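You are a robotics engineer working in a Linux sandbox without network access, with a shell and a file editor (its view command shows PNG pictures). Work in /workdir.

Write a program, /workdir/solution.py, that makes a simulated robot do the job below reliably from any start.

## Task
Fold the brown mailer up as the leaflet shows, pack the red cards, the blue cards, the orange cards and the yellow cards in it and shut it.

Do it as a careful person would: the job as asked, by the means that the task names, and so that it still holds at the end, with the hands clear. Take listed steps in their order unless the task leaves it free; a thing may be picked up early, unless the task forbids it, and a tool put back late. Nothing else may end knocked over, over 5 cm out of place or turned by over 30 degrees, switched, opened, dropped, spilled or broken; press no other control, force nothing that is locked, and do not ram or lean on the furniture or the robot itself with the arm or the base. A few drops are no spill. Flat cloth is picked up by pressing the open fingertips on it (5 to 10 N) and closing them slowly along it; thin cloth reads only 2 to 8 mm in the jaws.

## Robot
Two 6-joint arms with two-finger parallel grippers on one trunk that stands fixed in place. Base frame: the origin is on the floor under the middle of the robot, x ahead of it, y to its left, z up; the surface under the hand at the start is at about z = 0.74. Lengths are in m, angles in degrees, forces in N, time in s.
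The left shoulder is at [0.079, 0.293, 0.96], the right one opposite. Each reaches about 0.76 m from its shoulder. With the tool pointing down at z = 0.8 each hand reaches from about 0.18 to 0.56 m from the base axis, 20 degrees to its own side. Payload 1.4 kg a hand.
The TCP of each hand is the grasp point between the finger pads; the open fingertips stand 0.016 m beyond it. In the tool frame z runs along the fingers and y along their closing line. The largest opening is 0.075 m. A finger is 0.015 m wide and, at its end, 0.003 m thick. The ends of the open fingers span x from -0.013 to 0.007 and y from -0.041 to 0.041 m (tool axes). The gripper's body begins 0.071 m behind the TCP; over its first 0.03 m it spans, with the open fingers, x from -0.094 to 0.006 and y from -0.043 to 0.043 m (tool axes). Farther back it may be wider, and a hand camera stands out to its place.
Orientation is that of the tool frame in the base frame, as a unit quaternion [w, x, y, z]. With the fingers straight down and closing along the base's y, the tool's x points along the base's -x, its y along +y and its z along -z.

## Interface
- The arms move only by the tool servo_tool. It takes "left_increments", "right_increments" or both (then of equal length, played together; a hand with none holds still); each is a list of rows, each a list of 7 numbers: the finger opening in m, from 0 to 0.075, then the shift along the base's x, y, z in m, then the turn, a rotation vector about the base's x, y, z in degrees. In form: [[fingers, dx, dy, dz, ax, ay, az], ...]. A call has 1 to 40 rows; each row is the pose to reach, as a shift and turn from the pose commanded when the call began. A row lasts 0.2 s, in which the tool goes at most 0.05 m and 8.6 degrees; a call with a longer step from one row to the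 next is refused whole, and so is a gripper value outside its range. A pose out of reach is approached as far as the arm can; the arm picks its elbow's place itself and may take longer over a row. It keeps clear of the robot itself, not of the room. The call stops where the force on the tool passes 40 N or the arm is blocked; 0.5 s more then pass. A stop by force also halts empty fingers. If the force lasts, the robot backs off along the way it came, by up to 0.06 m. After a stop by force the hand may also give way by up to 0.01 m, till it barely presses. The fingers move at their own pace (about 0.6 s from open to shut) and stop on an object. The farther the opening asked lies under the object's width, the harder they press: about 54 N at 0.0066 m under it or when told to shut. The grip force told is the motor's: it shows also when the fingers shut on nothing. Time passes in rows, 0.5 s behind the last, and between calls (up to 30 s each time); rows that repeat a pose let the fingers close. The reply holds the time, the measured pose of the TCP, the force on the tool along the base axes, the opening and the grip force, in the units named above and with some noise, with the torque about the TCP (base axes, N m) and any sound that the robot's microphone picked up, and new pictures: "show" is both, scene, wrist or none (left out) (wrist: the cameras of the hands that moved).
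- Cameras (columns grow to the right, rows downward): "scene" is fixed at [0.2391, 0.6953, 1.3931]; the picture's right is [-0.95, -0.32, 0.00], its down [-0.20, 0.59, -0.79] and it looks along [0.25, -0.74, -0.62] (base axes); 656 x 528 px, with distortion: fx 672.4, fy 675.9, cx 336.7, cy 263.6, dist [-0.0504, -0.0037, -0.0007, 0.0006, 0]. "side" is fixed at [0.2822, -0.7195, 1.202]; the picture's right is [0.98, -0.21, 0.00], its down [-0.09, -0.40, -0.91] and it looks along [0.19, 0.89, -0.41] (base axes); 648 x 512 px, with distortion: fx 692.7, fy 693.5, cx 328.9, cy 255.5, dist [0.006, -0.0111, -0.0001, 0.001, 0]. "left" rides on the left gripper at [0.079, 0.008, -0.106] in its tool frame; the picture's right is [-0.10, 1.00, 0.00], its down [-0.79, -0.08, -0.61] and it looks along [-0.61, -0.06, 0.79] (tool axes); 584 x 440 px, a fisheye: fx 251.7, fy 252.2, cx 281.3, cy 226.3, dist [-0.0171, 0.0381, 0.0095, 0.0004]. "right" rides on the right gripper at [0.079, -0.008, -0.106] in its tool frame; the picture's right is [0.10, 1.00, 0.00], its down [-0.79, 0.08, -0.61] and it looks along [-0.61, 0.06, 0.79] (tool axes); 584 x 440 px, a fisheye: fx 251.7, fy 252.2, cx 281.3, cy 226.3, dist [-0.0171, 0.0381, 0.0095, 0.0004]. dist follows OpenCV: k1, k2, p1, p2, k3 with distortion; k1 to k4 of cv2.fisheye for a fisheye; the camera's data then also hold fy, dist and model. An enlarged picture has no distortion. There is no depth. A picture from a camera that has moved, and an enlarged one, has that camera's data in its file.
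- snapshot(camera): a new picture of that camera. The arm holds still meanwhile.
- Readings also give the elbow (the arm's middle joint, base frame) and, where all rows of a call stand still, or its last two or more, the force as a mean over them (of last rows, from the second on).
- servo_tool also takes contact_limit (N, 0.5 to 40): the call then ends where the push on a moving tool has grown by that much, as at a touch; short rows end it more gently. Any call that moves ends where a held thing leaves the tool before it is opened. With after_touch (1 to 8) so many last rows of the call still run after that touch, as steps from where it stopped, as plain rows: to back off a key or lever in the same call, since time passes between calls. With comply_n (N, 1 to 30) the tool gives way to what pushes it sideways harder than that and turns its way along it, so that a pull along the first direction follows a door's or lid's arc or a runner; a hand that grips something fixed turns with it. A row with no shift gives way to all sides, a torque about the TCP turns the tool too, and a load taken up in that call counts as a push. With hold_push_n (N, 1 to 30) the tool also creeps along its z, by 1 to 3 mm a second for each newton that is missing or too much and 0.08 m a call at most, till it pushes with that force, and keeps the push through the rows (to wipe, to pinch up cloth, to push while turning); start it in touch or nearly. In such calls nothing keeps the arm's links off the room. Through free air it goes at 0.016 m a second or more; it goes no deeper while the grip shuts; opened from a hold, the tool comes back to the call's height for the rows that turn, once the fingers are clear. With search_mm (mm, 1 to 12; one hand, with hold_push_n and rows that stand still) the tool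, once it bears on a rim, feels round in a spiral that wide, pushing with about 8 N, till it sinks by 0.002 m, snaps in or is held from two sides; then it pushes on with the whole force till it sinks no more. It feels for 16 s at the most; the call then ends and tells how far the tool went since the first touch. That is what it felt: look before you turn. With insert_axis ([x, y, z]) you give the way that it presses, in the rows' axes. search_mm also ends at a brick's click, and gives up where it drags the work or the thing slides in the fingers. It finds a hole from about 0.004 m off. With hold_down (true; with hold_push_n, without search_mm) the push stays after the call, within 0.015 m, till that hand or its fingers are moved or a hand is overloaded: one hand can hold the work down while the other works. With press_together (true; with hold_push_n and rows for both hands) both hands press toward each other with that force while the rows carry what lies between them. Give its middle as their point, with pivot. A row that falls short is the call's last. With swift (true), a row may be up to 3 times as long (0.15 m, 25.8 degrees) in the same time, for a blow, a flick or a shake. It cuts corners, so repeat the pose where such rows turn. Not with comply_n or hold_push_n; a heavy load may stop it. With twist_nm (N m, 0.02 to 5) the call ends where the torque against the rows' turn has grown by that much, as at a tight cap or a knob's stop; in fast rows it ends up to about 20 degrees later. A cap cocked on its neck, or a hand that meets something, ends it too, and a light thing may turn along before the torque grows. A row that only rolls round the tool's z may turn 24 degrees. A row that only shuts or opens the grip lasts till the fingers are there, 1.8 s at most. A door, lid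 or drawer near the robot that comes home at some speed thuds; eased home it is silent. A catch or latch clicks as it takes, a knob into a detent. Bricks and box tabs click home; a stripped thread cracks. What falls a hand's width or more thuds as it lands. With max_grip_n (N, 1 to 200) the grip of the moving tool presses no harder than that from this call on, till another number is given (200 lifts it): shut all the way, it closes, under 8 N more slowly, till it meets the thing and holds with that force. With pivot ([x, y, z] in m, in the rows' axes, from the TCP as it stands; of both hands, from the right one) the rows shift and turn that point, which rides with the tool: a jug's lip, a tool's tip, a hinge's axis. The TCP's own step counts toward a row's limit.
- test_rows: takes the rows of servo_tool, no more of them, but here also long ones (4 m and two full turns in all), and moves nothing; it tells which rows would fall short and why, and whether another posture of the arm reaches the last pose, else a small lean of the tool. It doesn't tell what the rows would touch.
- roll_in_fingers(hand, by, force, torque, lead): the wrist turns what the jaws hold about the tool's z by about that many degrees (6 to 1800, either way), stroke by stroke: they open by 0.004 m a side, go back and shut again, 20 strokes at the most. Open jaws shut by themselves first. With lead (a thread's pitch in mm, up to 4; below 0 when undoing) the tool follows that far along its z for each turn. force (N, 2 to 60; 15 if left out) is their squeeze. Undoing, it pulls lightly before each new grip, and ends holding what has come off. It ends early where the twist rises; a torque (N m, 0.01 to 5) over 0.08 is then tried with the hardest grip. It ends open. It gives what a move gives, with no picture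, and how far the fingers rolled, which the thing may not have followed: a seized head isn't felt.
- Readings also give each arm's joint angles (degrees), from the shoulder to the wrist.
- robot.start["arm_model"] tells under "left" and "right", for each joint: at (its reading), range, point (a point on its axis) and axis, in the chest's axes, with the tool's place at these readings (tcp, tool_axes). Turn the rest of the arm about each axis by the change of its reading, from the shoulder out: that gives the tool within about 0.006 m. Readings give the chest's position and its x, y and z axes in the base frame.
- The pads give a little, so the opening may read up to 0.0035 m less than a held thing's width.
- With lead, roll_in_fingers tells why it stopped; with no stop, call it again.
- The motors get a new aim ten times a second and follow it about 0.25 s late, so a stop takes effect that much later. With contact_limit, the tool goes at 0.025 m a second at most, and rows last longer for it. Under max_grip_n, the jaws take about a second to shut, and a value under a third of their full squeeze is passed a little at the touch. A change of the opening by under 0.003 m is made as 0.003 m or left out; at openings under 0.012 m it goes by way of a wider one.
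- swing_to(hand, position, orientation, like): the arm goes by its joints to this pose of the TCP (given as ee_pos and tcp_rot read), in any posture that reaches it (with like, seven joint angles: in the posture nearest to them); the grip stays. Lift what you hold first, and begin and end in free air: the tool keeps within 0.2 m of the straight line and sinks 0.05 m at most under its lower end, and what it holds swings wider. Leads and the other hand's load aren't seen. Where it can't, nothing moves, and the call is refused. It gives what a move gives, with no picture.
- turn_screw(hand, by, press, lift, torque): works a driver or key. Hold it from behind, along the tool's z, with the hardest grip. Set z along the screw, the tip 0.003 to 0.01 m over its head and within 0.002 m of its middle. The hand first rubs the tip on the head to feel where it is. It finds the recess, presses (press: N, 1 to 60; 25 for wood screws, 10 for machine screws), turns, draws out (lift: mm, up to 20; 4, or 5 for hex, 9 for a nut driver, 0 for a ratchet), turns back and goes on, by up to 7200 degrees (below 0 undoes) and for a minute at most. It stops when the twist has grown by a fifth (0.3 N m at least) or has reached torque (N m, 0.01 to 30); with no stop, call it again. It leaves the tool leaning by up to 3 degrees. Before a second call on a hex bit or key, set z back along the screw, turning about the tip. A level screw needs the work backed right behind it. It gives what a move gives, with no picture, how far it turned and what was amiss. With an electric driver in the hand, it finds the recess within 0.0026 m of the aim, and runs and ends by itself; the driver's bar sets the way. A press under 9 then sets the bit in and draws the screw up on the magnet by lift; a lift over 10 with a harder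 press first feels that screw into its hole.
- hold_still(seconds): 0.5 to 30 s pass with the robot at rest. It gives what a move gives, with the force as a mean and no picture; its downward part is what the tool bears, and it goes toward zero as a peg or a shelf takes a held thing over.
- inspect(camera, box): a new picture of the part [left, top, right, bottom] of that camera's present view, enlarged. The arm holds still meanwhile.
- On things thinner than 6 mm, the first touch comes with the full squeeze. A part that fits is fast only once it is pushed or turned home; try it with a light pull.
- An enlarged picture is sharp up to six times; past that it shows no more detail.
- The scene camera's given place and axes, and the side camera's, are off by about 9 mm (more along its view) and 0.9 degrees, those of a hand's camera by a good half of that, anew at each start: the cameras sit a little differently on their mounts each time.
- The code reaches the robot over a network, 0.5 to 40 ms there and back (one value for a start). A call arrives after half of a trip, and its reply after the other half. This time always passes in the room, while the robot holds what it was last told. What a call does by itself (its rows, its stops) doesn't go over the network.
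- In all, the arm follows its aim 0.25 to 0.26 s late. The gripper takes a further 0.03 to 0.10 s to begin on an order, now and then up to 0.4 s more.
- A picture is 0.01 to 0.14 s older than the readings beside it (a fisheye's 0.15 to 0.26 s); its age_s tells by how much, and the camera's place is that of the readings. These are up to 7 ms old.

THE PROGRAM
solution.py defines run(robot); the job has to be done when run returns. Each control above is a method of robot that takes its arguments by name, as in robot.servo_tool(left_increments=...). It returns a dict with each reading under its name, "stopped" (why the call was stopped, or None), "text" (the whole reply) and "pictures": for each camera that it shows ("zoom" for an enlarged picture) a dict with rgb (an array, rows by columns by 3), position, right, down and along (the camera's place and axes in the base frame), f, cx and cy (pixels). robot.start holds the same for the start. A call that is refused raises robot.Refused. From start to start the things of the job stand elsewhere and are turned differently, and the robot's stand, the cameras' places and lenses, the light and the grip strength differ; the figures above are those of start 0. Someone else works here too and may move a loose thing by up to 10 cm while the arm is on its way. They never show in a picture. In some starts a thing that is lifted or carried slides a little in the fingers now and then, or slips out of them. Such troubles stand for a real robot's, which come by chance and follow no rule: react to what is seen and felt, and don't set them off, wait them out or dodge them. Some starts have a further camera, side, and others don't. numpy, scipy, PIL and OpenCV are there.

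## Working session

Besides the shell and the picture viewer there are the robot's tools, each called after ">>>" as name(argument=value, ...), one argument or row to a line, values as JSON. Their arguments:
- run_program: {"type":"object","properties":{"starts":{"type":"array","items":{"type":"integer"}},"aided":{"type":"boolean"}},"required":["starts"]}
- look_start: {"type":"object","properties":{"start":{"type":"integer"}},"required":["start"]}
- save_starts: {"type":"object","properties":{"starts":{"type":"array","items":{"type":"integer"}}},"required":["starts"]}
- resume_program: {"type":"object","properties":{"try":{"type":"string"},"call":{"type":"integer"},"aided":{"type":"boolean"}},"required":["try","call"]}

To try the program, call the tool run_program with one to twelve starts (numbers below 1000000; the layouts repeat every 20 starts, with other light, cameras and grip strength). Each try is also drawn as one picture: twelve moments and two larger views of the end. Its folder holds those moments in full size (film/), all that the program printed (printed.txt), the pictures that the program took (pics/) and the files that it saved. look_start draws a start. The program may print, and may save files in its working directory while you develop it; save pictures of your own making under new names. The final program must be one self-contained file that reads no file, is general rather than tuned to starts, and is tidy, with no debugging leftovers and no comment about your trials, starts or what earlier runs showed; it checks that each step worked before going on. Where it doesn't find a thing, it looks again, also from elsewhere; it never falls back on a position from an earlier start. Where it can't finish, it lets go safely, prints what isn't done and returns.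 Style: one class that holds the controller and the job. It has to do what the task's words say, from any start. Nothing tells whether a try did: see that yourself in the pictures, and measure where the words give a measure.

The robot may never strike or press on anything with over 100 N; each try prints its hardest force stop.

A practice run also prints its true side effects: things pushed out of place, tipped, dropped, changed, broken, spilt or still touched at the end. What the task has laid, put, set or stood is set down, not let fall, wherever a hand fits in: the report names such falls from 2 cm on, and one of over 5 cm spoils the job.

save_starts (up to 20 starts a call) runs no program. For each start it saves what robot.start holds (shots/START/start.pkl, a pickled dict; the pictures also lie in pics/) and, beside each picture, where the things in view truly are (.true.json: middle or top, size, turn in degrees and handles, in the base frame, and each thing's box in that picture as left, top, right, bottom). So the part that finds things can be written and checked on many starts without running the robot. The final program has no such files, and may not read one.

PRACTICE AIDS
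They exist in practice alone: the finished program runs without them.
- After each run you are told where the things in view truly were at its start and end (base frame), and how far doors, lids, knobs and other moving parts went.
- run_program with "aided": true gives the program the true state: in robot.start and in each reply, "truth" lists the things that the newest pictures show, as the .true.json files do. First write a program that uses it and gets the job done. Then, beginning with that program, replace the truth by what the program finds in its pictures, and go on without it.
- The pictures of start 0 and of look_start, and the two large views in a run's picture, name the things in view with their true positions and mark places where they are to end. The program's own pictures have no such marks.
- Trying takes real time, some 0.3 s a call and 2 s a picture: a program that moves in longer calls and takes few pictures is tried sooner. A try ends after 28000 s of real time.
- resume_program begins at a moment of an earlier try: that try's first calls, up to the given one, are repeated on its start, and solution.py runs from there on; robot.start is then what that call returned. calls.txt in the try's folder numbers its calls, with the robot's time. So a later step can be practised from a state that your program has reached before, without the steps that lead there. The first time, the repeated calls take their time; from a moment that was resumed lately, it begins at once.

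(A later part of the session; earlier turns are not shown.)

>>> run_program(
  starts=[113,1034,1033,1061,1000,1029,1077,1050,1032,1019,1062,1005],
)

```text
start 113: the program ran to its end; ended at 1416 s after 693 calls; force stops 0; side effects: none; picture: runs/108_start113/film.png
truly, at the start (base frame, m): brown mailer middle [0.257, 0.038, 0.741], turned -88.0 degrees; red cards middle [0.448, 0.262, 0.749], turned 26.0 degrees; brown mailer inside top [0.261, 0.039, 0.743], turned -88.0 degrees; blue cards middle [0.54, -0.14, 0.749], turned -15.0 degrees; orange cards middle [0.552, 0.206, 0.749], turned 173.0 degrees; yellow cards middle [0.422, -0.175, 0.749], turned 21.0 degrees; pink ticket roll middle [0.26, -0.382, 0.755], turned -15.0 degrees; brown mailer left back ear middle [0.344, 0.16, 0.741], turned to 0.0 degrees (shut 90.0, open 0.0); pink ticket roll middle [0.322, -0.338, 0.755], turned 10.0 degrees; brown mailer left wall top middle [0.251, 0.193, 0.741], turned to 0.0 degrees (shut 90.0, open 0.0); brown mailer left inner wall middle [0.25, 0.225, 0.741], turned to 0.0 degrees (shut 90.0, open 0.0); brown mailer left outer wall middle [0.252, 0.161, 0.741], turned to 0.0 degrees (shut 90.0, open 0.0); brown mailer left lid wing middle [0.439, 0.149, 0.741], turned to 0.0 degrees (shut 90.0, open 0.0); peg stand middle [0.447, -0.34, 0.767], turned -90.0 degrees; pink ticket roll middle [0.188, -0.383, 0.755], turned -65.0 degrees; pink ticket roll middle [0.256, -0.308, 0.755], turned -40.0 degrees
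truly, at the end (base frame, m): brown mailer middle [0.4, 0.045, 0.741], turned -113.0 degrees; red cards middle [0.443, 0.064, 0.752], turned -23.0 degrees; brown mailer inside top [0.404, 0.044, 0.743], turned -113.0 degrees; blue cards middle [0.417, 0.001, 0.752], turned -23.0 degrees; orange cards middle [0.39, 0.087, 0.752], turned 158.0 degrees; yellow cards middle [0.363, 0.023, 0.752], turned -22.0 degrees; brown mailer right wall top middle [0.366, -0.038, 0.799], turned to 93.4 degrees (shut 90.0, open 0.0); brown mailer left wall top middle [0.435, 0.129, 0.799], turned to 91.3 degrees (shut 90.0, open 0.0); brown mailer right back ear middle [0.398, -0.051, 0.769], turned to 89.6 degrees (shut 90.0, open 0.0); brown mailer right outer wall middle [0.364, -0.041, 0.771], turned to 89.5 degrees (shut 90.0, open 0.0); brown mailer right lid wing middle [0.369, -0.029, 0.776], turned to 93.8 degrees (shut 90.0, open 0.0); brown mailer right inner wall middle [0.367, -0.035, 0.771], turned to 85.8 degrees (shut 90.0, open 0.0); brown mailer left outer wall middle [0.436, 0.132, 0.771], turned to 89.5 degrees (shut 90.0, open 0.0); brown mailer left lid wing middle [0.431, 0.121, 0.776], turned to 90.1 degrees (shut 90.0, open 0.0); brown mailer left inner wall middle [0.433, 0.125, 0.771], turned to 88.0 degrees (shut 90.0, open 0.0); brown mailer left back ear middle [0.467, 0.115, 0.769], turned to 89.6 degrees (shut 90.0, open 0.0)
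truly, parts that move: brown mailer left back ear turns from 90 (shut) to 0 (open) degrees: 0 at the start, -7.4 to 149 on the way, 89.6 at the end; brown mailer left wall top turns from 90 (shut) to 0 (open) degrees: 0 at the start, -0.5 to 98 on the way, 91.3 at the end; brown mailer left inner wall turns from 90 (shut) to 0 (open) degrees: 0 at the start, 0 to 107.2 on the way, 88 at the end; brown mailer left outer wall turns from 90 (shut) to 0 (open) degrees: 0 at the start, -0.1 to 90.4 on the way, 89.5 at the end; brown mailer left lid wing turns from 90 (shut) to 0 (open) degrees: 0 at the start, 0 to 159.4 on the way, 90.1 at the end; brown mailer right inner wall turns from 90 (shut) to 0 (open) degrees: 0 at the start, -0.1 to 112 on the way, 85.8 at the end; brown mailer right wall top turns from 90 (shut) to 0 (open) degrees: 0 at the start, -0.6 to 97.8 on the way, 93.4 at the end; brown mailer lid turns from 90 (shut) to 0 (open) degrees: -0 at the start, -125.1 to 91.2 on the way, 91.2 at the end
END call 693 t 1416

start 1034: the program ran to its end; ended at 1453 s after 723 calls; force stops 0; side effects: none; picture: runs/108_start1034/film.png
truly, at the start (base frame, m): brown mailer middle [0.387, -0.012, 0.741], turned -91.0 degrees; red cards middle [0.493, 0.213, 0.749], turned 0.0 degrees; brown mailer inside top [0.391, -0.012, 0.743], turned -91.0 degrees; blue cards middle [0.595, -0.2, 0.749], turned 2.0 degrees; orange cards middle [0.585, 0.191, 0.749], turned 10.0 degrees; yellow cards middle [0.673, -0.243, 0.749], turned -16.0 degrees; pink ticket roll middle [0.288, -0.433, 0.755], turned -65.0 degrees; pink ticket roll middle [0.284, -0.36, 0.755], turned -90.0 degrees; pink ticket roll middle [0.36, -0.432, 0.755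], turned -15.0 degrees; pink ticket roll middle [0.356, -0.358, 0.755], turned -40.0 degrees; pink ticket roll middle [0.422, -0.388, 0.755], turned 10.0 degrees; peg stand middle [0.547, -0.39, 0.767], turned -90.0 degrees; brown mailer right inner wall middle [0.384, -0.198, 0.741], turned to 0.0 degrees (shut 90.0, open 0.0); brown mailer left inner wall middle [0.391, 0.175, 0.741], turned to 0.0 degrees (shut 90.0, open 0.0); brown mailer right wall top middle [0.385, -0.167, 0.741], turned to 0.0 degrees (shut 90.0, open 0.0); brown mailer right front ear middle [0.294, -0.129, 0.741], turned to -0.0 degrees (shut 90.0, open 0.0)
truly, at the end (base frame, m): brown mailer middle [0.413, -0.008, 0.741], turned -112.0 degrees; red cards middle [0.456, 0.013, 0.752], turned -21.0 degrees; brown mailer inside top [0.416, -0.009, 0.743], turned -112.0 degrees; blue cards middle [0.436, -0.053, 0.752], turned -21.0 degrees; orange cards middle [0.401, 0.037, 0.752], turned -22.0 degrees; yellow cards middle [0.377, -0.029, 0.752], turned -21.0 degrees; brown mailer right wall top middle [0.379, -0.092, 0.799], turned to 93.4 degrees (shut 90.0, open 0.0); brown mailer left wall top middle [0.446, 0.076, 0.799], turned to 91.5 degrees (shut 90.0, open 0.0); brown mailer left front ear middle [0.413, 0.089, 0.77], turned to 89.6 degrees (shut 90.0, open 0.0); brown mailer right back ear middle [0.412, -0.105, 0.769], turned to 89.6 degrees (shut 90.0, open 0.0); brown mailer right outer wall middle [0.378, -0.095, 0.771], turned to 89.5 degrees (shut 90.0, open 0.0); brown mailer right lid wing middle [0.383, -0.082, 0.776], turned to 94.6 degrees (shut 90.0, open 0.0); brown mailer right inner wall middle [0.381, -0.088, 0.771], turned to 85.9 degrees (shut 90.0, open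 0.0); brown mailer left outer wall middle [0.447, 0.079, 0.771], turned to 89.5 degrees (shut 90.0, open 0.0); brown mailer left lid wing middle [0.443, 0.068, 0.776], turned to 89.9 degrees (shut 90.0, open 0.0); brown mailer left inner wall middle [0.444, 0.072, 0.771], turned to 87.8 degrees (shut 90.0, open 0.0)
truly, parts that move: brown mailer right inner wall turns from 90 (shut) to 0 (open) degrees: 0 at the start, 0 to 110.2 on the way, 85.9 at the end; brown mailer left inner wall turns from 90 (shut) to 0 (open) degrees: 0 at the start, -0.1 to 108.2 on the way, 87.8 at the end; brown mailer right wall top turns from 90 (shut) to 0 (open) degrees: 0 at the start, 0 to 93.5 on the way, 93.4 at the end; brown mailer right front ear turns from 90 (shut) to 0 (open) degrees: -0 at the start, -16.5 to 154.7 on the way, 89.6 at the end; brown mailer left wall top turns from 90 (shut) to 0 (open) degrees: 0 at the start, 0 to 97.3 on the way, 91.5 at the end; brown mailer left front ear turns from 90 (shut) to 0 (open) degrees: -0 at the start, -16.5 to 152.7 on the way, 89.6 at the end; brown mailer left outer wall turns from 90 (shut) to 0 (open) degrees: 0 at the start, -0.1 to 89.9 on the way, 89.5 at the end; brown mailer left back ear turns from 90 (shut) to 0 (open) degrees: 0 at the start, -7 to 148.9 on the way, 89.6 at the end
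END call 723 t 1453

start 1033: the program ran to its end; ended at 1423 s after 734 calls; force stops 0; side effects: none; picture: runs/108_start1033/film.png
truly, at the start (base frame, m): brown mailer middle [0.257, 0.038, 0.741], turned -88.0 degrees; red cards middle [0.448, 0.262, 0.749], turned 26.0 degrees; brown mailer inside top [0.261, 0.039, 0.743], turned -88.0 degrees; blue cards middle [0.54, -0.14, 0.749], turned -15.0 degrees; orange cards middle [0.552, 0.206, 0.749], turned 173.0 degrees; yellow cards middle [0.422, -0.175, 0.749], turned 21.0 degrees; brown mailer left back ear middle [0.344, 0.16, 0.741], turned to 0.0 degrees (shut 90.0, open 0.0); brown mailer left inner wall middle [0.25, 0.225, 0.741], turned to 0.0 degrees (shut 90.0, open 0.0); brown mailer left wall top middle [0.251, 0.193, 0.741], turned to 0.0 degrees (shut 90.0, open 0.0); brown mailer left outer wall middle [0.252, 0.161, 0.741], turned to 0.0 degrees (shut 90.0, open 0.0); brown mailer left lid wing middle [0.439, 0.149, 0.741], turned to 0.0 degrees (shut 90.0, open 0.0); pink ticket roll middle [0.26, -0.382, 0.755], turned -15.0 degrees; pink ticket roll middle [0.322, -0.338, 0.755], turned 10.0 degrees; brown mailer back wall middle [0.35, 0.042, 0.741], turned to -0.0 degrees (shut 90.0, open 0.0); peg stand middle [0.447, -0.34, 0.767], turned -90.0 degrees; pink ticket roll middle [0.188, -0.383, 0.755], turned -65.0 degrees
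truly, at the end (base frame, m): brown mailer middle [0.398, 0.043, 0.741], turned -113.0 degrees; red cards middle [0.445, 0.061, 0.752], turned -22.0 degrees; brown mailer inside top [0.402, 0.041, 0.743], turned -113.0 degrees; blue cards middle [0.419, -0.006, 0.752], turned -23.0 degrees; orange cards middle [0.39, 0.084, 0.752], turned 158.0 degrees; yellow cards middle [0.364, 0.02, 0.752], turned -24.0 degrees; brown mailer right wall top middle [0.364, -0.041, 0.799], turned to 93.5 degrees (shut 90.0, open 0.0); brown mailer left wall top middle [0.433, 0.126, 0.799], turned to 93.3 degrees (shut 90.0, open 0.0); brown mailer right back ear middle [0.396, -0.054, 0.769], turned to 89.6 degrees (shut 90.0, open 0.0); brown mailer right outer wall middle [0.363, -0.044, 0.771], turned to 89.5 degrees (shut 90.0, open 0.0); brown mailer left front ear middle [0.4, 0.14, 0.77], turned to 89.6 degrees (shut 90.0, open 0.0); brown mailer right lid wing middle [0.368, -0.031, 0.776], turned to 96.0 degrees (shut 90.0, open 0.0); brown mailer right inner wall middle [0.365, -0.037, 0.771], turned to 85.8 degrees (shut 90.0, open 0.0); brown mailer left outer wall middle [0.434, 0.129, 0.771], turned to 89.5 degrees (shut 90.0, open 0.0); brown mailer left lid wing middle [0.43, 0.118, 0.776], turned to 90.0 degrees (shut 90.0, open 0.0); brown mailer right front ear middle [0.331, -0.027, 0.77], turned to 89.6 degrees (shut 90.0, open 0.0)
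truly, parts that move: brown mailer left back ear turns from 90 (shut) to 0 (open) degrees: 0 at the start, -9.6 to 151.5 on the way, 89.6 at the end; brown mailer left inner wall turns from 90 (shut) to 0 (open) degrees: 0 at the start, 0 to 106.8 on the way, 85.9 at the end; brown mailer left wall top turns from 90 (shut) to 0 (open) degrees: 0 at the start, 0 to 98.1 on the way, 93.3 at the end; brown mailer left outer wall turns from 90 (shut) to 0 (open) degrees: 0 at the start, -0.1 to 90.3 on the way, 89.5 at the end; brown mailer left lid wing turns from 90 (shut) to 0 (open) degrees: 0 at the start, 0 to 161.8 on the way, 90 at the end; brown mailer back wall turns from 90 (shut) to 0 (open) degrees: -0 at the start, -0.1 to 139.3 on the way, 90.9 at the end; brown mailer right inner wall turns from 90 (shut) to 0 (open) degrees: 0 at the start, 0 to 110.2 on the way, 85.8 at the end; brown mailer right wall top turns from 90 (shut) to 0 (open) degrees: 0 at the start, -0.6 to 96.9 on the way, 93.5 at the end
END call 734 t 1423

start 1061: the program ran to its end; ended at 1564 s after 784 calls; force stops 0; side effects: none; picture: runs/108_start1061/film.png
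truly, at the start (base frame, m): brown mailer middle [0.238, -0.001, 0.741], turned -107.0 degrees; red cards middle [0.454, 0.152, 0.749], turned 26.0 degrees; brown mailer inside top [0.242, -0.002, 0.743], turned -107.0 degrees; blue cards middle [0.455, -0.247, 0.749], turned -8.0 degrees; orange cards middle [0.562, 0.211, 0.749], turned 115.0 degrees; yellow cards middle [0.541, -0.224, 0.749], turned 65.0 degrees; brown mailer left inner wall middle [0.291, 0.178, 0.741], turned to 0.0 degrees (shut 90.0, open 0.0); brown mailer left wall top middle [0.282, 0.148, 0.741], turned to 0.0 degrees (shut 90.0, open 0.0); brown mailer left back ear middle [0.36, 0.086, 0.741], turned to 0.0 degrees (shut 90.0, open 0.0); brown mailer left outer wall middle [0.273, 0.117, 0.741], turned to 0.0 degrees (shut 90.0, open 0.0); pink ticket roll middle [0.26, -0.432, 0.755], turned -15.0 degrees; pink ticket roll middle [0.188, -0.433, 0.755], turned -65.0 degrees; pink ticket roll middle [0.322, -0.388, 0.755], turned 10.0 degrees; brown mailer left lid wing middle [0.446, 0.045, 0.741], turned to 0.0 degrees (shut 90.0, open 0.0); pink ticket roll middle [0.256, -0.358, 0.755], turned -40.0 degrees; pink ticket roll middle [0.184, -0.36, 0.755], turned -90.0 degrees
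truly, at the end (base frame, m): brown mailer middle [0.404, -0.008, 0.741], turned -112.0 degrees; red cards middle [0.447, 0.011, 0.752], turned -21.0 degrees; brown mailer inside top [0.407, -0.01, 0.743], turned -112.0 degrees; blue cards middle [0.422, -0.052, 0.752], turned -21.0 degrees; orange cards middle [0.393, 0.035, 0.752], turned -22.0 degrees; yellow cards middle [0.369, -0.029, 0.752], turned 158.0 degrees; brown mailer right wall top middle [0.37, -0.092, 0.799], turned to 93.5 degrees (shut 90.0, open 0.0); brown mailer left wall top middle [0.437, 0.076, 0.799], turned to 91.6 degrees (shut 90.0, open 0.0); brown mailer right back ear middle [0.403, -0.105, 0.769], turned to 89.6 degrees (shut 90.0, open 0.0); brown mailer right outer wall middle [0.369, -0.095, 0.771], turned to 89.5 degrees (shut 90.0, open 0.0); brown mailer right lid wing middle [0.374, -0.083, 0.776], turned to 93.5 degrees (shut 90.0, open 0.0); brown mailer right inner wall middle [0.371, -0.088, 0.771], turned to 85.8 degrees (shut 90.0, open 0.0); brown mailer left outer wall middle [0.439, 0.079, 0.771], turned to 89.5 degrees (shut 90.0, open 0.0); brown mailer left lid wing middle [0.434, 0.068, 0.776], turned to 89.8 degrees (shut 90.0, open 0.0); brown mailer left inner wall middle [0.436, 0.072, 0.771], turned to 87.7 degrees (shut 90.0, open 0.0); brown mailer left back ear middle [0.47, 0.062, 0.769], turned to 89.6 degrees (shut 90.0, open 0.0)
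truly, parts that move: brown mailer left inner wall turns from 90 (shut) to 0 (open) degrees: 0 at the start, 0 to 109.5 on the way, 87.7 at the end; brown mailer left wall top turns from 90 (shut) to 0 (open) degrees: 0 at the start, 0 to 98.2 on the way, 91.6 at the end; brown mailer left back ear turns from 90 (shut) to 0 (open) degrees: 0 at the start, -5.2 to 150.1 on the way, 89.6 at the end; brown mailer left outer wall turns from 90 (shut) to 0 (open) degrees: 0 at the start, -0.1 to 90.4 on the way, 89.5 at the end; brown mailer left lid wing turns from 90 (shut) to 0 (open) degrees: 0 at the start, 0 to 161.2 on the way, 89.8 at the end; brown mailer right back ear turns from 90 (shut) to 0 (open) degrees: 0 at the start, -5.2 to 150 on the way, 89.6 at the end; brown mailer right inner wall turns from 90 (shut) to 0 (open) degrees: 0 at the start, -0.1 to 111.9 on the way, 85.8 at the end; brown mailer right lid wing turns from 90 (shut) to 0 (open) degrees: 0 at the start, 0 to 156.8 on the way, 93.5 at the end
END call 784 t 1564

start 1000: the program ran to its end; ended at 1495 s after 752 calls; force stops 0; side effects: none; picture: runs/108_start1000/film.png
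truly, at the start (base frame, m): brown mailer middle [0.287, -0.014, 0.741], turned -67.0 degrees; red cards middle [0.475, 0.251, 0.749], turned -137.0 degrees; brown mailer inside top [0.291, -0.013, 0.743], turned -67.0 degrees; blue cards middle [0.504, -0.171, 0.749], turned 118.0 degrees; orange cards middle [0.603, 0.17, 0.749], turned -82.0 degrees; yellow cards middle [0.604, -0.085, 0.749], turned 10.0 degrees; brown mailer left back ear middle [0.325, 0.131, 0.741], turned to 0.0 degrees (shut 90.0, open 0.0); brown mailer left lid wing middle [0.418, 0.154, 0.741], turned to 0.0 degrees (shut 90.0, open 0.0); brown mailer left outer wall middle [0.239, 0.098, 0.741], turned to 0.0 degrees (shut 90.0, open 0.0); brown mailer left wall top middle [0.227, 0.128, 0.741], turned to 0.0 degrees (shut 90.0, open 0.0); brown mailer right outer wall middle [0.336, -0.127, 0.741], turned to 0.0 degrees (shut 90.0, open 0.0); brown mailer back wall middle [0.373, 0.022, 0.741], turned to -0.0 degrees (shut 90.0, open 0.0); brown mailer lid middle [0.457, 0.058, 0.741], turned to -0.0 degrees (shut 90.0, open 0.0); brown mailer right wall top middle [0.348, -0.157, 0.741], turned to 0.0 degrees (shut 90.0, open 0.0); brown mailer right front ear middle [0.25, -0.159, 0.741], turned to -0.0 degrees (shut 90.0, open 0.0); brown mailer left inner wall middle [0.214, 0.158, 0.741], turned to 0.0 degrees (shut 90.0, open 0.0)
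truly, at the end (base frame, m): brown mailer middle [0.398, 0.038, 0.741], turned -112.0 degrees; red cards middle [0.441, 0.058, 0.752], turned 158.0 degrees; brown mailer inside top [0.402, 0.037, 0.743], turned -112.0 degrees; blue cards middle [0.416, -0.009, 0.752], turned 159.0 degrees; orange cards middle [0.385, 0.082, 0.752], turned 159.0 degrees; yellow cards middle [0.362, 0.017, 0.752], turned -21.0 degrees; brown mailer right wall top middle [0.365, -0.046, 0.799], turned to 93.3 degrees (shut 90.0, open 0.0); brown mailer left wall top middle [0.431, 0.122, 0.799], turned to 92.1 degrees (shut 90.0, open 0.0); brown mailer left front ear middle [0.398, 0.135, 0.77], turned to 89.6 degrees (shut 90.0, open 0.0); brown mailer right back ear middle [0.398, -0.059, 0.769], turned to 89.6 degrees (shut 90.0, open 0.0); brown mailer right outer wall middle [0.364, -0.049, 0.771], turned to 89.5 degrees (shut 90.0, open 0.0); brown mailer right lid wing middle [0.369, -0.037, 0.776], turned to 94.1 degrees (shut 90.0, open 0.0); brown mailer right inner wall middle [0.367, -0.042, 0.771], turned to 85.9 degrees (shut 90.0, open 0.0); brown mailer left outer wall middle [0.433, 0.125, 0.771], turned to 89.5 degrees (shut 90.0, open 0.0); brown mailer left lid wing middle [0.428, 0.114, 0.776], turned to 90.0 degrees (shut 90.0, open 0.0); brown mailer left inner wall middle [0.43, 0.119, 0.771], turned to 87.2 degrees (shut 90.0, open 0.0)
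truly, parts that move: brown mailer left back ear turns from 90 (shut) to 0 (open) degrees: 0 at the start, -6.1 to 151.9 on the way, 89.6 at the end; brown mailer left lid wing turns from 90 (shut) to 0 (open) degrees: 0 at the start, 0 to 158.5 on the way, 90 at the end; brown mailer left outer wall turns from 90 (shut) to 0 (open) degrees: 0 at the start, -0.1 to 90.4 on the way, 89.5 at the end; brown mailer left wall top turns from 90 (shut) to 0 (open) degrees: 0 at the start, 0 to 98.1 on the way, 92.1 at the end; brown mailer right outer wall turns from 90 (shut) to 0 (open) degrees: 0 at the start, -0.1 to 90 on the way, 89.5 at the end; brown mailer back wall turns from 90 (shut) to 0 (open) degrees: -0 at the start, -0 to 137.6 on the way, 90.8 at the end; brown mailer lid turns from 90 (shut) to 0 (open) degrees: -0 at the start, -124 to 91.4 on the way, 91.3 at the end; brown mailer right wall top turns from 90 (shut) to 0 (open) degrees: 0 at the start, 0 to 98 on the way, 93.3 at the end
END call 752 t 1495

start 1029: the program ran to its end; ended at 1558 s after 874 calls; force stops 0; side effects: none; picture: runs/108_start1029/film.png
truly, at the start (base frame, m): brown mailer middle [0.263, -0.031, 0.741], turned -76.0 degrees; red cards middle [0.623, 0.177, 0.749], turned -34.0 degrees; brown mailer inside top [0.267, -0.03, 0.743], turned -76.0 degrees; blue cards middle [0.399, -0.23, 0.749], turned 0.0 degrees; orange cards middle [0.44, 0.196, 0.749], turned -88.0 degrees; yellow cards middle [0.471, -0.219, 0.749], turned -176.0 degrees; brown mailer right outer wall middle [0.293, -0.15, 0.741], turned to 0.0 degrees (shut 90.0, open 0.0); brown mailer right wall top middle [0.301, -0.181, 0.741], turned to 0.0 degrees (shut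 90.0, open 0.0); brown mailer right inner wall middle [0.309, -0.212, 0.741], turned to 0.0 degrees (shut 90.0, open 0.0); brown mailer right front ear middle [0.203, -0.168, 0.741], turned to -0.0 degrees (shut 90.0, open 0.0); brown mailer right back ear middle [0.381, -0.124, 0.741], turned to 0.0 degrees (shut 90.0, open 0.0); brown mailer front wall middle [0.174, -0.054, 0.741], turned to 0.0 degrees (shut 90.0, open 0.0); brown mailer back wall middle [0.354, -0.008, 0.741], turned to -0.0 degrees (shut 90.0, open 0.0); brown mailer right lid wing middle [0.469, -0.086, 0.741], turned to 0.0 degrees (shut 90.0, open 0.0); pink ticket roll middle [0.256, -0.358, 0.755], turned -40.0 degrees; pink ticket roll middle [0.184, -0.36, 0.755], turned -90.0 degrees
truly, at the end (base frame, m): brown mailer middle [0.388, -0.009, 0.741], turned -86.0 degrees; red cards middle [0.421, 0.028, 0.752], turned -175.0 degrees; brown mailer inside top [0.392, -0.009, 0.743], turned -86.0 degrees; blue cards middle [0.422, -0.041, 0.752], turned 4.0 degrees; orange cards middle [0.36, 0.024, 0.752], turned -176.0 degrees; yellow cards middle [0.604, -0.379, 0.749], turned 118.0 degrees; brown mailer left wall top middle [0.381, 0.081, 0.799], turned to 93.6 degrees (shut 90.0, open 0.0); brown mailer right wall top middle [0.395, -0.099, 0.799], turned to 93.5 degrees (shut 90.0, open 0.0); brown mailer right front ear middle [0.36, -0.102, 0.77], turned to 89.6 degrees (shut 90.0, open 0.0); brown mailer left outer wall middle [0.381, 0.084, 0.771], turned to 89.5 degrees (shut 90.0, open 0.0); brown mailer right outer wall middle [0.396, -0.102, 0.771], turned to 89.5 degrees (shut 90.0, open 0.0); brown mailer left inner wall middle [0.381, 0.077, 0.771], turned to 85.6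 degrees (shut 90.0, open 0.0); brown mailer right inner wall middle [0.395, -0.095, 0.771], turned to 85.8 degrees (shut 90.0, open 0.0); brown mailer left back ear middle [0.417, 0.084, 0.77], turned to 89.6 degrees (shut 90.0, open 0.0); brown mailer left lid wing middle [0.502, 0.082, 0.839], turned to 89.8 degrees (shut 90.0, open 0.0); brown mailer right back ear middle [0.431, -0.096, 0.77], turned to 89.6 degrees (shut 90.0, open 0.0)
truly, parts that move: brown mailer right outer wall turns from 90 (shut) to 0 (open) degrees: 0 at the start, -0.1 to 90 on the way, 89.5 at the end; brown mailer right wall top turns from 90 (shut) to 0 (open) degrees: 0 at the start, 0 to 97.6 on the way, 93.5 at the end; brown mailer right inner wall turns from 90 (shut) to 0 (open) degrees: 0 at the start, 0 to 110.2 on the way, 85.8 at the end; brown mailer right front ear turns from 90 (shut) to 0 (open) degrees: -0 at the start, -21.8 to 157.6 on the way, 89.6 at the end; brown mailer right back ear turns from 90 (shut) to 0 (open) degrees: 0 at the start, -6.4 to 150.3 on the way, 89.6 at the end; brown mailer front wall turns from 90 (shut) to 0 (open) degrees: 0 at the start, 0 to 144 on the way, 89.2 at the end; brown mailer back wall turns from 90 (shut) to 0 (open) degrees: -0 at the start, -0 to 137.8 on the way, 89.1 at the end; brown mailer right lid wing turns from 90 (shut) to 0 (open) degrees: 0 at the start, 0 to 161.8 on the way, 96.5 at the end
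SETBACK 874 j.pack_all() the yellow cards are not in the mailer
END call 874 t 1558

start 1077: the program ran to its end; ended at 1417 s after 703 calls; force stops 0; side effects: none; picture: runs/108_start1077/film.png
truly, at the start (base frame, m): brown mailer middle [0.419, 0.044, 0.741], turned -65.0 degrees; red cards middle [0.534, 0.314, 0.749], turned -97.0 degrees; brown mailer inside top [0.422, 0.046, 0.743], turned -65.0 degrees; blue cards middle [0.6, -0.123, 0.749], turned -173.0 degrees; orange cards middle [0.699, 0.31, 0.749], turned 88.0 degrees; yellow cards middle [0.72, -0.112, 0.749], turned 175.0 degrees; pink ticket roll middle [0.338, -0.333, 0.755], turned -65.0 degrees; brown mailer left inner wall middle [0.341, 0.214, 0.741], turned to 0.0 degrees (shut 90.0, open 0.0); brown mailer left wall top middle [0.354, 0.185, 0.741], turned to 0.0 degrees (shut 90.0, open 0.0); pink ticket roll middle [0.41, -0.332, 0.755], turned -15.0 degrees; brown mailer left outer wall middle [0.367, 0.155, 0.741], turned to 0.0 degrees (shut 90.0, open 0.0); brown mailer left back ear middle [0.452, 0.19, 0.741], turned to 0.0 degrees (shut 90.0, open 0.0); pink ticket roll middle [0.334, -0.26, 0.755], turned -90.0 degrees; brown mailer left front ear middle [0.286, 0.113, 0.741], turned to -0.0 degrees (shut 90.0, open 0.0); pink ticket roll middle [0.406, -0.258, 0.755], turned -40.0 degrees; pink ticket roll middle [0.472, -0.288, 0.755], turned 10.0 degrees
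truly, at the end (base frame, m): brown mailer middle [0.39, 0.075, 0.741], turned -112.0 degrees; red cards middle [0.432, 0.095, 0.752], turned 157.0 degrees; brown mailer inside top [0.393, 0.073, 0.743], turned -112.0 degrees; blue cards middle [0.408, 0.031, 0.752], turned 158.0 degrees; orange cards middle [0.377, 0.119, 0.752], turned -23.0 degrees; yellow cards middle [0.352, 0.052, 0.752], turned 157.0 degrees; brown mailer left wall top middle [0.424, 0.158, 0.799], turned to 91.8 degrees (shut 90.0, open 0.0); brown mailer right wall top middle [0.355, -0.008, 0.799], turned to 93.4 degrees (shut 90.0, open 0.0); brown mailer left front ear middle [0.391, 0.172, 0.77], turned to 89.6 degrees (shut 90.0, open 0.0); brown mailer right back ear middle [0.387, -0.022, 0.769], turned to 89.6 degrees (shut 90.0, open 0.0); brown mailer right outer wall middle [0.354, -0.012, 0.771], turned to 89.5 degrees (shut 90.0, open 0.0); brown mailer left lid wing middle [0.421, 0.151, 0.776], turned to 89.9 degrees (shut 90.0, open 0.0); brown mailer left outer wall middle [0.425, 0.161, 0.771], turned to 89.5 degrees (shut 90.0, open 0.0); brown mailer left inner wall middle [0.423, 0.155, 0.771], turned to 87.5 degrees (shut 90.0, open 0.0); brown mailer right lid wing middle [0.358, 0.001, 0.776], turned to 94.2 degrees (shut 90.0, open 0.0); brown mailer right inner wall middle [0.356, -0.005, 0.771], turned to 85.9 degrees (shut 90.0, open 0.0)
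truly, parts that move: brown mailer left inner wall turns from 90 (shut) to 0 (open) degrees: 0 at the start, -0.1 to 99.5 on the way, 87.5 at the end; brown mailer left wall top turns from 90 (shut) to 0 (open) degrees: 0 at the start, 0 to 98.3 on the way, 91.8 at the end; brown mailer left outer wall turns from 90 (shut) to 0 (open) degrees: 0 at the start, -0.1 to 90.4 on the way, 89.5 at the end; brown mailer left back ear turns from 90 (shut) to 0 (open) degrees: 0 at the start, -5.9 to 150.3 on the way, 89.6 at the end; brown mailer left front ear turns from 90 (shut) to 0 (open) degrees: -0 at the start, -27.9 to 155.1 on the way, 89.6 at the end; brown mailer right front ear turns from 90 (shut) to 0 (open) degrees: -0 at the start, -27.9 to 152.5 on the way, 89.6 at the end; brown mailer left lid wing turns from 90 (shut) to 0 (open) degrees: 0 at the start, 0 to 161 on the way, 89.9 at the end; brown mailer back wall turns from 90 (shut) to 0 (open) degrees: -0 at the start, -0.1 to 137.5 on the way, 91 at the end
END call 703 t 1417

start 1050: the program ran to its end; ended at 1478 s after 729 calls; force stops 0; side effects: none; picture: runs/108_start1050/film.png
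truly, at the start (base frame, m): brown mailer middle [0.265, 0.074, 0.741], turned -88.0 degrees; red cards middle [0.388, 0.308, 0.749], turned -22.0 degrees; brown mailer inside top [0.269, 0.075, 0.743], turned -88.0 degrees; blue cards middle [0.381, -0.149, 0.749], turned -12.0 degrees; orange cards middle [0.5, 0.298, 0.749], turned 39.0 degrees; yellow cards middle [0.553, -0.08, 0.749], turned -168.0 degrees; brown mailer right wall top middle [0.271, -0.08, 0.741], turned to 0.0 degrees (shut 90.0, open 0.0); brown mailer right inner wall middle [0.272, -0.112, 0.741], turned to 0.0 degrees (shut 90.0, open 0.0); brown mailer right outer wall middle [0.27, -0.048, 0.741], turned to 0.0 degrees (shut 90.0, open 0.0); brown mailer right back ear middle [0.361, -0.041, 0.741], turned to 0.0 degrees (shut 90.0, open 0.0); brown mailer left back ear middle [0.353, 0.196, 0.741], turned to 0.0 degrees (shut 90.0, open 0.0); brown mailer right front ear middle [0.178, -0.047, 0.741], turned to -0.0 degrees (shut 90.0, open 0.0); brown mailer left wall top middle [0.26, 0.229, 0.741], turned to 0.0 degrees (shut 90.0, open 0.0); brown mailer left outer wall middle [0.261, 0.197, 0.741], turned to 0.0 degrees (shut 90.0, open 0.0); brown mailer right lid wing middle [0.455, -0.022, 0.741], turned to 0.0 degrees (shut 90.0, open 0.0); brown mailer left inner wall middle [0.259, 0.261, 0.741], turned to 0.0 degrees (shut 90.0, open 0.0)
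truly, at the end (base frame, m): brown mailer middle [0.393, 0.075, 0.741], turned -112.0 degrees; red cards middle [0.438, 0.097, 0.752], turned 157.0 degrees; brown mailer inside top [0.397, 0.074, 0.743], turned -112.0 degrees; blue cards middle [0.412, 0.03, 0.752], turned -21.0 degrees; orange cards middle [0.381, 0.118, 0.752], turned -23.0 degrees; yellow cards middle [0.357, 0.053, 0.752], turned -21.0 degrees; brown mailer right wall top middle [0.359, -0.008, 0.799], turned to 93.4 degrees (shut 90.0, open 0.0); brown mailer left wall top middle [0.428, 0.159, 0.799], turned to 93.1 degrees (shut 90.0, open 0.0); brown mailer left front ear middle [0.395, 0.172, 0.77], turned to 89.6 degrees (shut 90.0, open 0.0); brown mailer right back ear middle [0.392, -0.021, 0.769], turned to 89.6 degrees (shut 90.0, open 0.0); brown mailer right outer wall middle [0.358, -0.011, 0.771], turned to 89.5 degrees (shut 90.0, open 0.0); brown mailer left lid wing middle [0.424, 0.151, 0.776], turned to 89.3 degrees (shut 90.0, open 0.0); brown mailer left outer wall middle [0.429, 0.162, 0.771], turned to 89.5 degrees (shut 90.0, open 0.0); brown mailer right lid wing middle [0.363, 0.001, 0.776], turned to 94.2 degrees (shut 90.0, open 0.0); brown mailer right inner wall middle [0.361, -0.005, 0.771], turned to 85.9 degrees (shut 90.0, open 0.0); brown mailer left inner wall middle [0.426, 0.155, 0.771], turned to 86.2 degrees (shut 90.0, open 0.0)
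truly, parts that move: brown mailer right wall top turns from 90 (shut) to 0 (open) degrees: 0 at the start, 0 to 95 on the way, 93.4 at the end; brown mailer right inner wall turns from 90 (shut) to 0 (open) degrees: 0 at the start, -0.1 to 109.9 on the way, 85.9 at the end; brown mailer right outer wall turns from 90 (shut) to 0 (open) degrees: 0 at the start, -0.1 to 90 on the way, 89.5 at the end; brown mailer right back ear turns from 90 (shut) to 0 (open) degrees: 0 at the start, -7.9 to 151.7 on the way, 89.6 at the end; brown mailer left back ear turns from 90 (shut) to 0 (open) degrees: 0 at the start, -7.9 to 149.8 on the way, 89.6 at the end; brown mailer right front ear turns from 90 (shut) to 0 (open) degrees: -0 at the start, -20.4 to 149.6 on the way, 89.6 at the end; brown mailer left wall top turns from 90 (shut) to 0 (open) degrees: 0 at the start, 0 to 98.3 on the way, 93.1 at the end; brown mailer left outer wall turns from 90 (shut) to 0 (open) degrees: 0 at the start, -0.1 to 90.3 on the way, 89.5 at the end
END call 729 t 1478

start 1032: the program ran to its end; ended at 673 s after 373 calls; force stops 0; side effects: none; picture: runs/108_start1032/film.png
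truly, at the start (base frame, m): brown mailer middle [0.414, 0.023, 0.741], turned -80.0 degrees; red cards middle [0.701, 0.286, 0.749], turned -153.0 degrees; brown mailer inside top [0.418, 0.024, 0.743], turned -80.0 degrees; blue cards middle [0.578, -0.15, 0.749], turned -139.0 degrees; orange cards middle [0.571, 0.296, 0.749], turned 47.0 degrees; yellow cards middle [0.674, -0.137, 0.749], turned 44.0 degrees; brown mailer right front ear middle [0.343, -0.109, 0.741], turned to -0.0 degrees (shut 90.0, open 0.0); pink ticket roll middle [0.334, -0.26, 0.755], turned -90.0 degrees; brown mailer right outer wall middle [0.434, -0.097, 0.741], turned to 0.0 degrees (shut 90.0, open 0.0); brown mailer right wall top middle [0.44, -0.129, 0.741], turned to 0.0 degrees (shut 90.0, open 0.0); brown mailer right inner wall middle [0.445, -0.161, 0.741], turned to 0.0 degrees (shut 90.0, open 0.0); pink ticket roll middle [0.406, -0.258, 0.755], turned -40.0 degrees; brown mailer front wall middle [0.323, 0.008, 0.741], turned to 0.0 degrees (shut 90.0, open 0.0); brown mailer left inner wall middle [0.383, 0.207, 0.741], turned to 0.0 degrees (shut 90.0, open 0.0); brown mailer left wall top middle [0.388, 0.176, 0.741], turned to 0.0 degrees (shut 90.0, open 0.0); brown mailer left front ear middle [0.304, 0.125, 0.741], turned to -0.0 degrees (shut 90.0, open 0.0)
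truly, at the end (base frame, m): brown mailer middle [0.396, 0.087, 0.741], turned -87.0 degrees; red cards middle [0.701, 0.286, 0.749], turned -153.0 degrees; brown mailer inside top [0.4, 0.087, 0.743], turned -87.0 degrees; blue cards middle [0.578, -0.15, 0.749], turned -139.0 degrees; orange cards middle [0.571, 0.296, 0.749], turned 47.0 degrees; yellow cards middle [0.674, -0.137, 0.749], turned 44.0 degrees; brown mailer left inner wall middle [0.385, 0.273, 0.742], turned to -0.0 degrees (shut 90.0, open 0.0); brown mailer left wall top middle [0.387, 0.241, 0.742], turned to 0.3 degrees (shut 90.0, open 0.0); brown mailer right inner wall middle [0.408, -0.1, 0.742], turned to 0.0 degrees (shut 90.0, open 0.0); brown mailer right wall top middle [0.406, -0.068, 0.742], turned to 0.3 degrees (shut 90.0, open 0.0); brown mailer left outer wall middle [0.389, 0.209, 0.742], turned to 0.0 degrees (shut 90.0, open 0.0); brown mailer right outer wall middle [0.404, -0.036, 0.742], turned to 0.0 degrees (shut 90.0, open 0.0); brown mailer left back ear middle [0.463, 0.209, 0.768], turned to -1.0 degrees (shut 90.0, open 0.0); brown mailer right back ear middle [0.477, -0.027, 0.768], turned to -1.0 degrees (shut 90.0, open 0.0); brown mailer right front ear middle [0.312, -0.037, 0.742], turned to 0.1 degrees (shut 90.0, open 0.0); brown mailer left front ear middle [0.298, 0.2, 0.742], turned to -0.0 degrees (shut 90.0, open 0.0)
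truly, parts that move: brown mailer right front ear turns from 90 (shut) to 0 (open) degrees: -0 at the start, -0 to 0.1 on the way, 0.1 at the end; brown mailer right outer wall turns from 90 (shut) to 0 (open) degrees: 0 at the start, 0 to 0.7 on the way, 0 at the end; brown mailer right wall top turns from 90 (shut) to 0 (open) degrees: 0 at the start, 0 to 0.3 on the way, 0.3 at the end; brown mailer right inner wall turns from 90 (shut) to 0 (open) degrees: 0 at the start, 0 to 0 on the way, 0 at the end; brown mailer front wall turns from 90 (shut) to 0 (open) degrees: 0 at the start, 0 to 1.4 on the way, 1.2 at the end; brown mailer left inner wall turns from 90 (shut) to 0 (open) degrees: 0 at the start, 0 to 0 on the way, -0 at the end; brown mailer left wall top turns from 90 (shut) to 0 (open) degrees: 0 at the start, 0 to 0.3 on the way, 0.3 at the end; brown mailer left front ear turns from 90 (shut) to 0 (open) degrees: -0 at the start, -0 to -0 on the way, -0 at the end
SETBACK 373 j.crease_walls() a panel does not come off the table
END call 373 t 673

start 1019: the program ran to its end; ended at 1423 s after 708 calls; force stops 0; side effects: none; picture: runs/108_start1019/film.png
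truly, at the start (base frame, m): brown mailer middle [0.326, 0.06, 0.741], turned -113.0 degrees; red cards middle [0.569, 0.189, 0.749], turned -108.0 degrees; brown mailer inside top [0.33, 0.059, 0.743], turned -113.0 degrees; blue cards middle [0.342, -0.214, 0.749], turned -77.0 degrees; orange cards middle [0.704, 0.225, 0.749], turned -75.0 degrees; yellow cards middle [0.568, -0.185, 0.749], turned -153.0 degrees; brown mailer right wall top middle [0.265, -0.082, 0.741], turned to 0.0 degrees (shut 90.0, open 0.0); brown mailer right inner wall middle [0.252, -0.111, 0.741], turned to 0.0 degrees (shut 90.0, open 0.0); brown mailer right outer wall middle [0.278, -0.052, 0.741], turned to 0.0 degrees (shut 90.0, open 0.0); brown mailer right front ear middle [0.195, -0.012, 0.741], turned to -0.0 degrees (shut 90.0, open 0.0); brown mailer right back ear middle [0.364, -0.085, 0.741], turned to 0.0 degrees (shut 90.0, open 0.0); brown mailer front wall middle [0.241, 0.097, 0.741], turned to 0.0 degrees (shut 90.0, open 0.0); brown mailer back wall middle [0.412, 0.023, 0.741], turned to -0.0 degrees (shut 90.0, open 0.0); brown mailer right lid wing middle [0.456, -0.109, 0.741], turned to 0.0 degrees (shut 90.0, open 0.0); pink ticket roll middle [0.234, -0.31, 0.755], turned -90.0 degrees; pink ticket roll middle [0.306, -0.308, 0.755], turned -40.0 degrees
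truly, at the end (base frame, m): brown mailer middle [0.401, 0.04, 0.741], turned -112.0 degrees; red cards middle [0.443, 0.061, 0.752], turned 159.0 degrees; brown mailer inside top [0.405, 0.039, 0.743], turned -112.0 degrees; blue cards middle [0.42, -0.003, 0.752], turned -21.0 degrees; orange cards middle [0.387, 0.084, 0.752], turned 159.0 degrees; yellow cards middle [0.364, 0.016, 0.752], turned -20.0 degrees; brown mailer right wall top middle [0.368, -0.043, 0.799], turned to 93.5 degrees (shut 90.0, open 0.0); brown mailer left wall top middle [0.434, 0.124, 0.799], turned to 93.1 degrees (shut 90.0, open 0.0); brown mailer right back ear middle [0.4, -0.056, 0.769], turned to 89.6 degrees (shut 90.0, open 0.0); brown mailer left front ear middle [0.401, 0.137, 0.77], turned to 89.6 degrees (shut 90.0, open 0.0); brown mailer right outer wall middle [0.367, -0.047, 0.771], turned to 89.5 degrees (shut 90.0, open 0.0); brown mailer right lid wing middle [0.371, -0.035, 0.776], turned to 91.9 degrees (shut 90.0, open 0.0); brown mailer right inner wall middle [0.369, -0.04, 0.771], turned to 85.8 degrees (shut 90.0, open 0.0); brown mailer left outer wall middle [0.435, 0.127, 0.771], turned to 89.5 degrees (shut 90.0, open 0.0); brown mailer left lid wing middle [0.431, 0.117, 0.776], turned to 90.1 degrees (shut 90.0, open 0.0); brown mailer left inner wall middle [0.433, 0.121, 0.771], turned to 86.2 degrees (shut 90.0, open 0.0)
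truly, parts that move: brown mailer right wall top turns from 90 (shut) to 0 (open) degrees: 0 at the start, 0 to 97.3 on the way, 93.5 at the end; brown mailer right inner wall turns from 90 (shut) to 0 (open) degrees: 0 at the start, -0.1 to 109.7 on the way, 85.8 at the end; brown mailer right outer wall turns from 90 (shut) to 0 (open) degrees: 0 at the start, -0.1 to 89.9 on the way, 89.5 at the end; brown mailer right front ear turns from 90 (shut) to 0 (open) degrees: -0 at the start, -19.8 to 153 on the way, 89.6 at the end; brown mailer right back ear turns from 90 (shut) to 0 (open) degrees: 0 at the start, -6.3 to 155.6 on the way, 89.6 at the end; brown mailer front wall turns from 90 (shut) to 0 (open) degrees: 0 at the start, 0 to 143.3 on the way, 89.4 at the end; brown mailer back wall turns from 90 (shut) to 0 (open) degrees: -0 at the start, -0 to 137.7 on the way, 91 at the end; brown mailer right lid wing turns from 90 (shut) to 0 (open) degrees: 0 at the start, 0 to 154.7 on the way, 91.9 at the end
END call 708 t 1423

start 1062: the program ran to its end; ended at 1383 s after 688 calls; force stops 0; side effects: none; picture: runs/108_start1062/film.png
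truly, at the start (base frame, m): brown mailer middle [0.369, -0.036, 0.741], turned -103.0 degrees; red cards middle [0.499, 0.14, 0.749], turned 0.0 degrees; brown mailer inside top [0.373, -0.036, 0.743], turned -103.0 degrees; blue cards middle [0.459, -0.262, 0.749], turned 19.0 degrees; orange cards middle [0.571, 0.119, 0.749], turned -159.0 degrees; yellow cards middle [0.593, -0.269, 0.749], turned 106.0 degrees; brown mailer right inner wall middle [0.329, -0.218, 0.741], turned to 0.0 degrees (shut 90.0, open 0.0); brown mailer right wall top middle [0.335, -0.187, 0.741], turned to 0.0 degrees (shut 90.0, open 0.0); brown mailer right outer wall middle [0.343, -0.155, 0.741], turned to 0.0 degrees (shut 90.0, open 0.0); brown mailer right back ear middle [0.433, -0.171, 0.741], turned to 0.0 degrees (shut 90.0, open 0.0); brown mailer right front ear middle [0.254, -0.131, 0.741], turned to -0.0 degrees (shut 90.0, open 0.0); pink ticket roll middle [0.356, -0.408, 0.755], turned -40.0 degrees; brown mailer back wall middle [0.46, -0.056, 0.741], turned to -0.0 degrees (shut 90.0, open 0.0); brown mailer right lid wing middle [0.528, -0.177, 0.741], turned to 0.0 degrees (shut 90.0, open 0.0); pink ticket roll middle [0.284, -0.41, 0.755], turned -90.0 degrees; brown mailer front wall middle [0.279, -0.015, 0.741], turned to 0.0 degrees (shut 90.0, open 0.0)
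truly, at the end (base frame, m): brown mailer middle [0.405, -0.05, 0.741], turned -111.0 degrees; red cards middle [0.448, -0.028, 0.752], turned -22.0 degrees; brown mailer inside top [0.409, -0.052, 0.743], turned -111.0 degrees; blue cards middle [0.423, -0.093, 0.752], turned -20.0 degrees; orange cards middle [0.394, -0.006, 0.752], turned 159.0 degrees; yellow cards middle [0.367, -0.078, 0.752], turned 159.0 degrees; brown mailer right wall top middle [0.372, -0.135, 0.799], turned to 90.7 degrees (shut 90.0, open 0.0); brown mailer left wall top middle [0.438, 0.034, 0.799], turned to 91.1 degrees (shut 90.0, open 0.0); brown mailer right back ear middle [0.405, -0.147, 0.769], turned to 89.6 degrees (shut 90.0, open 0.0); brown mailer left front ear middle [0.404, 0.047, 0.77], turned to 89.6 degrees (shut 90.0, open 0.0); brown mailer right outer wall middle [0.371, -0.138, 0.771], turned to 89.5 degrees (shut 90.0, open 0.0); brown mailer right lid wing middle [0.376, -0.125, 0.776], turned to 96.2 degrees (shut 90.0, open 0.0); brown mailer right inner wall middle [0.374, -0.131, 0.771], turned to 88.6 degrees (shut 90.0, open 0.0); brown mailer left outer wall middle [0.439, 0.037, 0.771], turned to 89.5 degrees (shut 90.0, open 0.0); brown mailer left lid wing middle [0.434, 0.026, 0.776], turned to 89.9 degrees (shut 90.0, open 0.0); brown mailer left inner wall middle [0.436, 0.03, 0.771], turned to 88.2 degrees (shut 90.0, open 0.0)
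truly, parts that move: brown mailer right inner wall turns from 90 (shut) to 0 (open) degrees: 0 at the start, -0.1 to 110.9 on the way, 88.6 at the end; brown mailer right wall top turns from 90 (shut) to 0 (open) degrees: 0 at the start, -0.5 to 97.7 on the way, 90.7 at the end; brown mailer right outer wall turns from 90 (shut) to 0 (open) degrees: 0 at the start, -0.2 to 90 on the way, 89.5 at the end; brown mailer right back ear turns from 90 (shut) to 0 (open) degrees: 0 at the start, -5.8 to 152.1 on the way, 89.6 at the end; brown mailer right front ear turns from 90 (shut) to 0 (open) degrees: -0 at the start, -19.8 to 157.4 on the way, 89.6 at the end; brown mailer back wall turns from 90 (shut) to 0 (open) degrees: -0 at the start, -0 to 137.5 on the way, 90.7 at the end; brown mailer right lid wing turns from 90 (shut) to 0 (open) degrees: 0 at the start, 0 to 161.3 on the way, 96.2 at the end; brown mailer front wall turns from 90 (shut) to 0 (open) degrees: 0 at the start, 0 to 143.3 on the way, 89.4 at the end
END call 688 t 1383

start 1005: the program ran to its end; ended at 1364 s after 675 calls; force stops 0; side effects: none; picture: runs/108_start1005/film.png
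truly, at the start (base frame, m): brown mailer middle [0.296, 0.005, 0.741], turned -88.0 degrees; red cards middle [0.421, 0.218, 0.749], turned 1.0 degrees; brown mailer inside top [0.3, 0.005, 0.743], turned -88.0 degrees; blue cards middle [0.458, -0.214, 0.749], turned -128.0 degrees; orange cards middle [0.586, 0.201, 0.749], turned 42.0 degrees; yellow cards middle [0.581, -0.212, 0.749], turned 127.0 degrees; pink ticket roll middle [0.31, -0.432, 0.755], turned -15.0 degrees; pink ticket roll middle [0.238, -0.433, 0.755], turned -65.0 degrees; pink ticket roll middle [0.372, -0.388, 0.755], turned 10.0 degrees; pink ticket roll middle [0.306, -0.358, 0.755], turned -40.0 degrees; pink ticket roll middle [0.234, -0.36, 0.755], turned -90.0 degrees; peg stand middle [0.497, -0.39, 0.767], turned -90.0 degrees; brown mailer left inner wall middle [0.291, 0.192, 0.741], turned to 0.0 degrees (shut 90.0, open 0.0); brown mailer right inner wall middle [0.301, -0.182, 0.741], turned to 0.0 degrees (shut 90.0, open 0.0); brown mailer left wall top middle [0.292, 0.16, 0.741], turned to 0.0 degrees (shut 90.0, open 0.0); brown mailer right wall top middle [0.3, -0.15, 0.741], turned to 0.0 degrees (shut 90.0, open 0.0)
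truly, at the end (base frame, m): brown mailer middle [0.403, -0.012, 0.741], turned -111.0 degrees; red cards middle [0.447, 0.008, 0.752], turned -22.0 degrees; brown mailer inside top [0.407, -0.014, 0.743], turned -111.0 degrees; blue cards middle [0.419, -0.058, 0.752], turned -21.0 degrees; orange cards middle [0.391, 0.032, 0.752], turned -22.0 degrees; yellow cards middle [0.366, -0.036, 0.752], turned 159.0 degrees; brown mailer right wall top middle [0.371, -0.096, 0.799], turned to 92.3 degrees (shut 90.0, open 0.0); brown mailer left wall top middle [0.436, 0.072, 0.799], turned to 91.9 degrees (shut 90.0, open 0.0); brown mailer right back ear middle [0.403, -0.109, 0.769], turned to 89.6 degrees (shut 90.0, open 0.0); brown mailer left front ear middle [0.403, 0.085, 0.77], turned to 89.6 degrees (shut 90.0, open 0.0); brown mailer right outer wall middle [0.369, -0.099, 0.771], turned to 89.5 degrees (shut 90.0, open 0.0); brown mailer right lid wing middle [0.374, -0.087, 0.776], turned to 93.8 degrees (shut 90.0, open 0.0); brown mailer right inner wall middle [0.372, -0.093, 0.771], turned to 87.0 degrees (shut 90.0, open 0.0); brown mailer left outer wall middle [0.438, 0.075, 0.771], turned to 89.5 degrees (shut 90.0, open 0.0); brown mailer left lid wing middle [0.433, 0.064, 0.776], turned to 90.1 degrees (shut 90.0, open 0.0); brown mailer left inner wall middle [0.435, 0.068, 0.771], turned to 87.4 degrees (shut 90.0, open 0.0)
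truly, parts that move: brown mailer left inner wall turns from 90 (shut) to 0 (open) degrees: 0 at the start, 0 to 100.2 on the way, 87.4 at the end; brown mailer right inner wall turns from 90 (shut) to 0 (open) degrees: 0 at the start, 0 to 109.9 on the way, 87 at the end; brown mailer left wall top turns from 90 (shut) to 0 (open) degrees: 0 at the start, 0 to 97.5 on the way, 91.9 at the end; brown mailer right wall top turns from 90 (shut) to 0 (open) degrees: 0 at the start, 0 to 97.6 on the way, 92.3 at the end; brown mailer right outer wall turns from 90 (shut) to 0 (open) degrees: 0 at the start, -0.1 to 89.9 on the way, 89.5 at the end; brown mailer left back ear turns from 90 (shut) to 0 (open) degrees: 0 at the start, -5.8 to 152.4 on the way, 89.6 at the end; brown mailer left outer wall turns from 90 (shut) to 0 (open) degrees: 0 at the start, -0.1 to 90.4 on the way, 89.5 at the end; brown mailer left lid wing turns from 90 (shut) to 0 (open) degrees: 0 at the start, 0 to 156.4 on the way, 90.1 at the end
END call 675 t 1364
```

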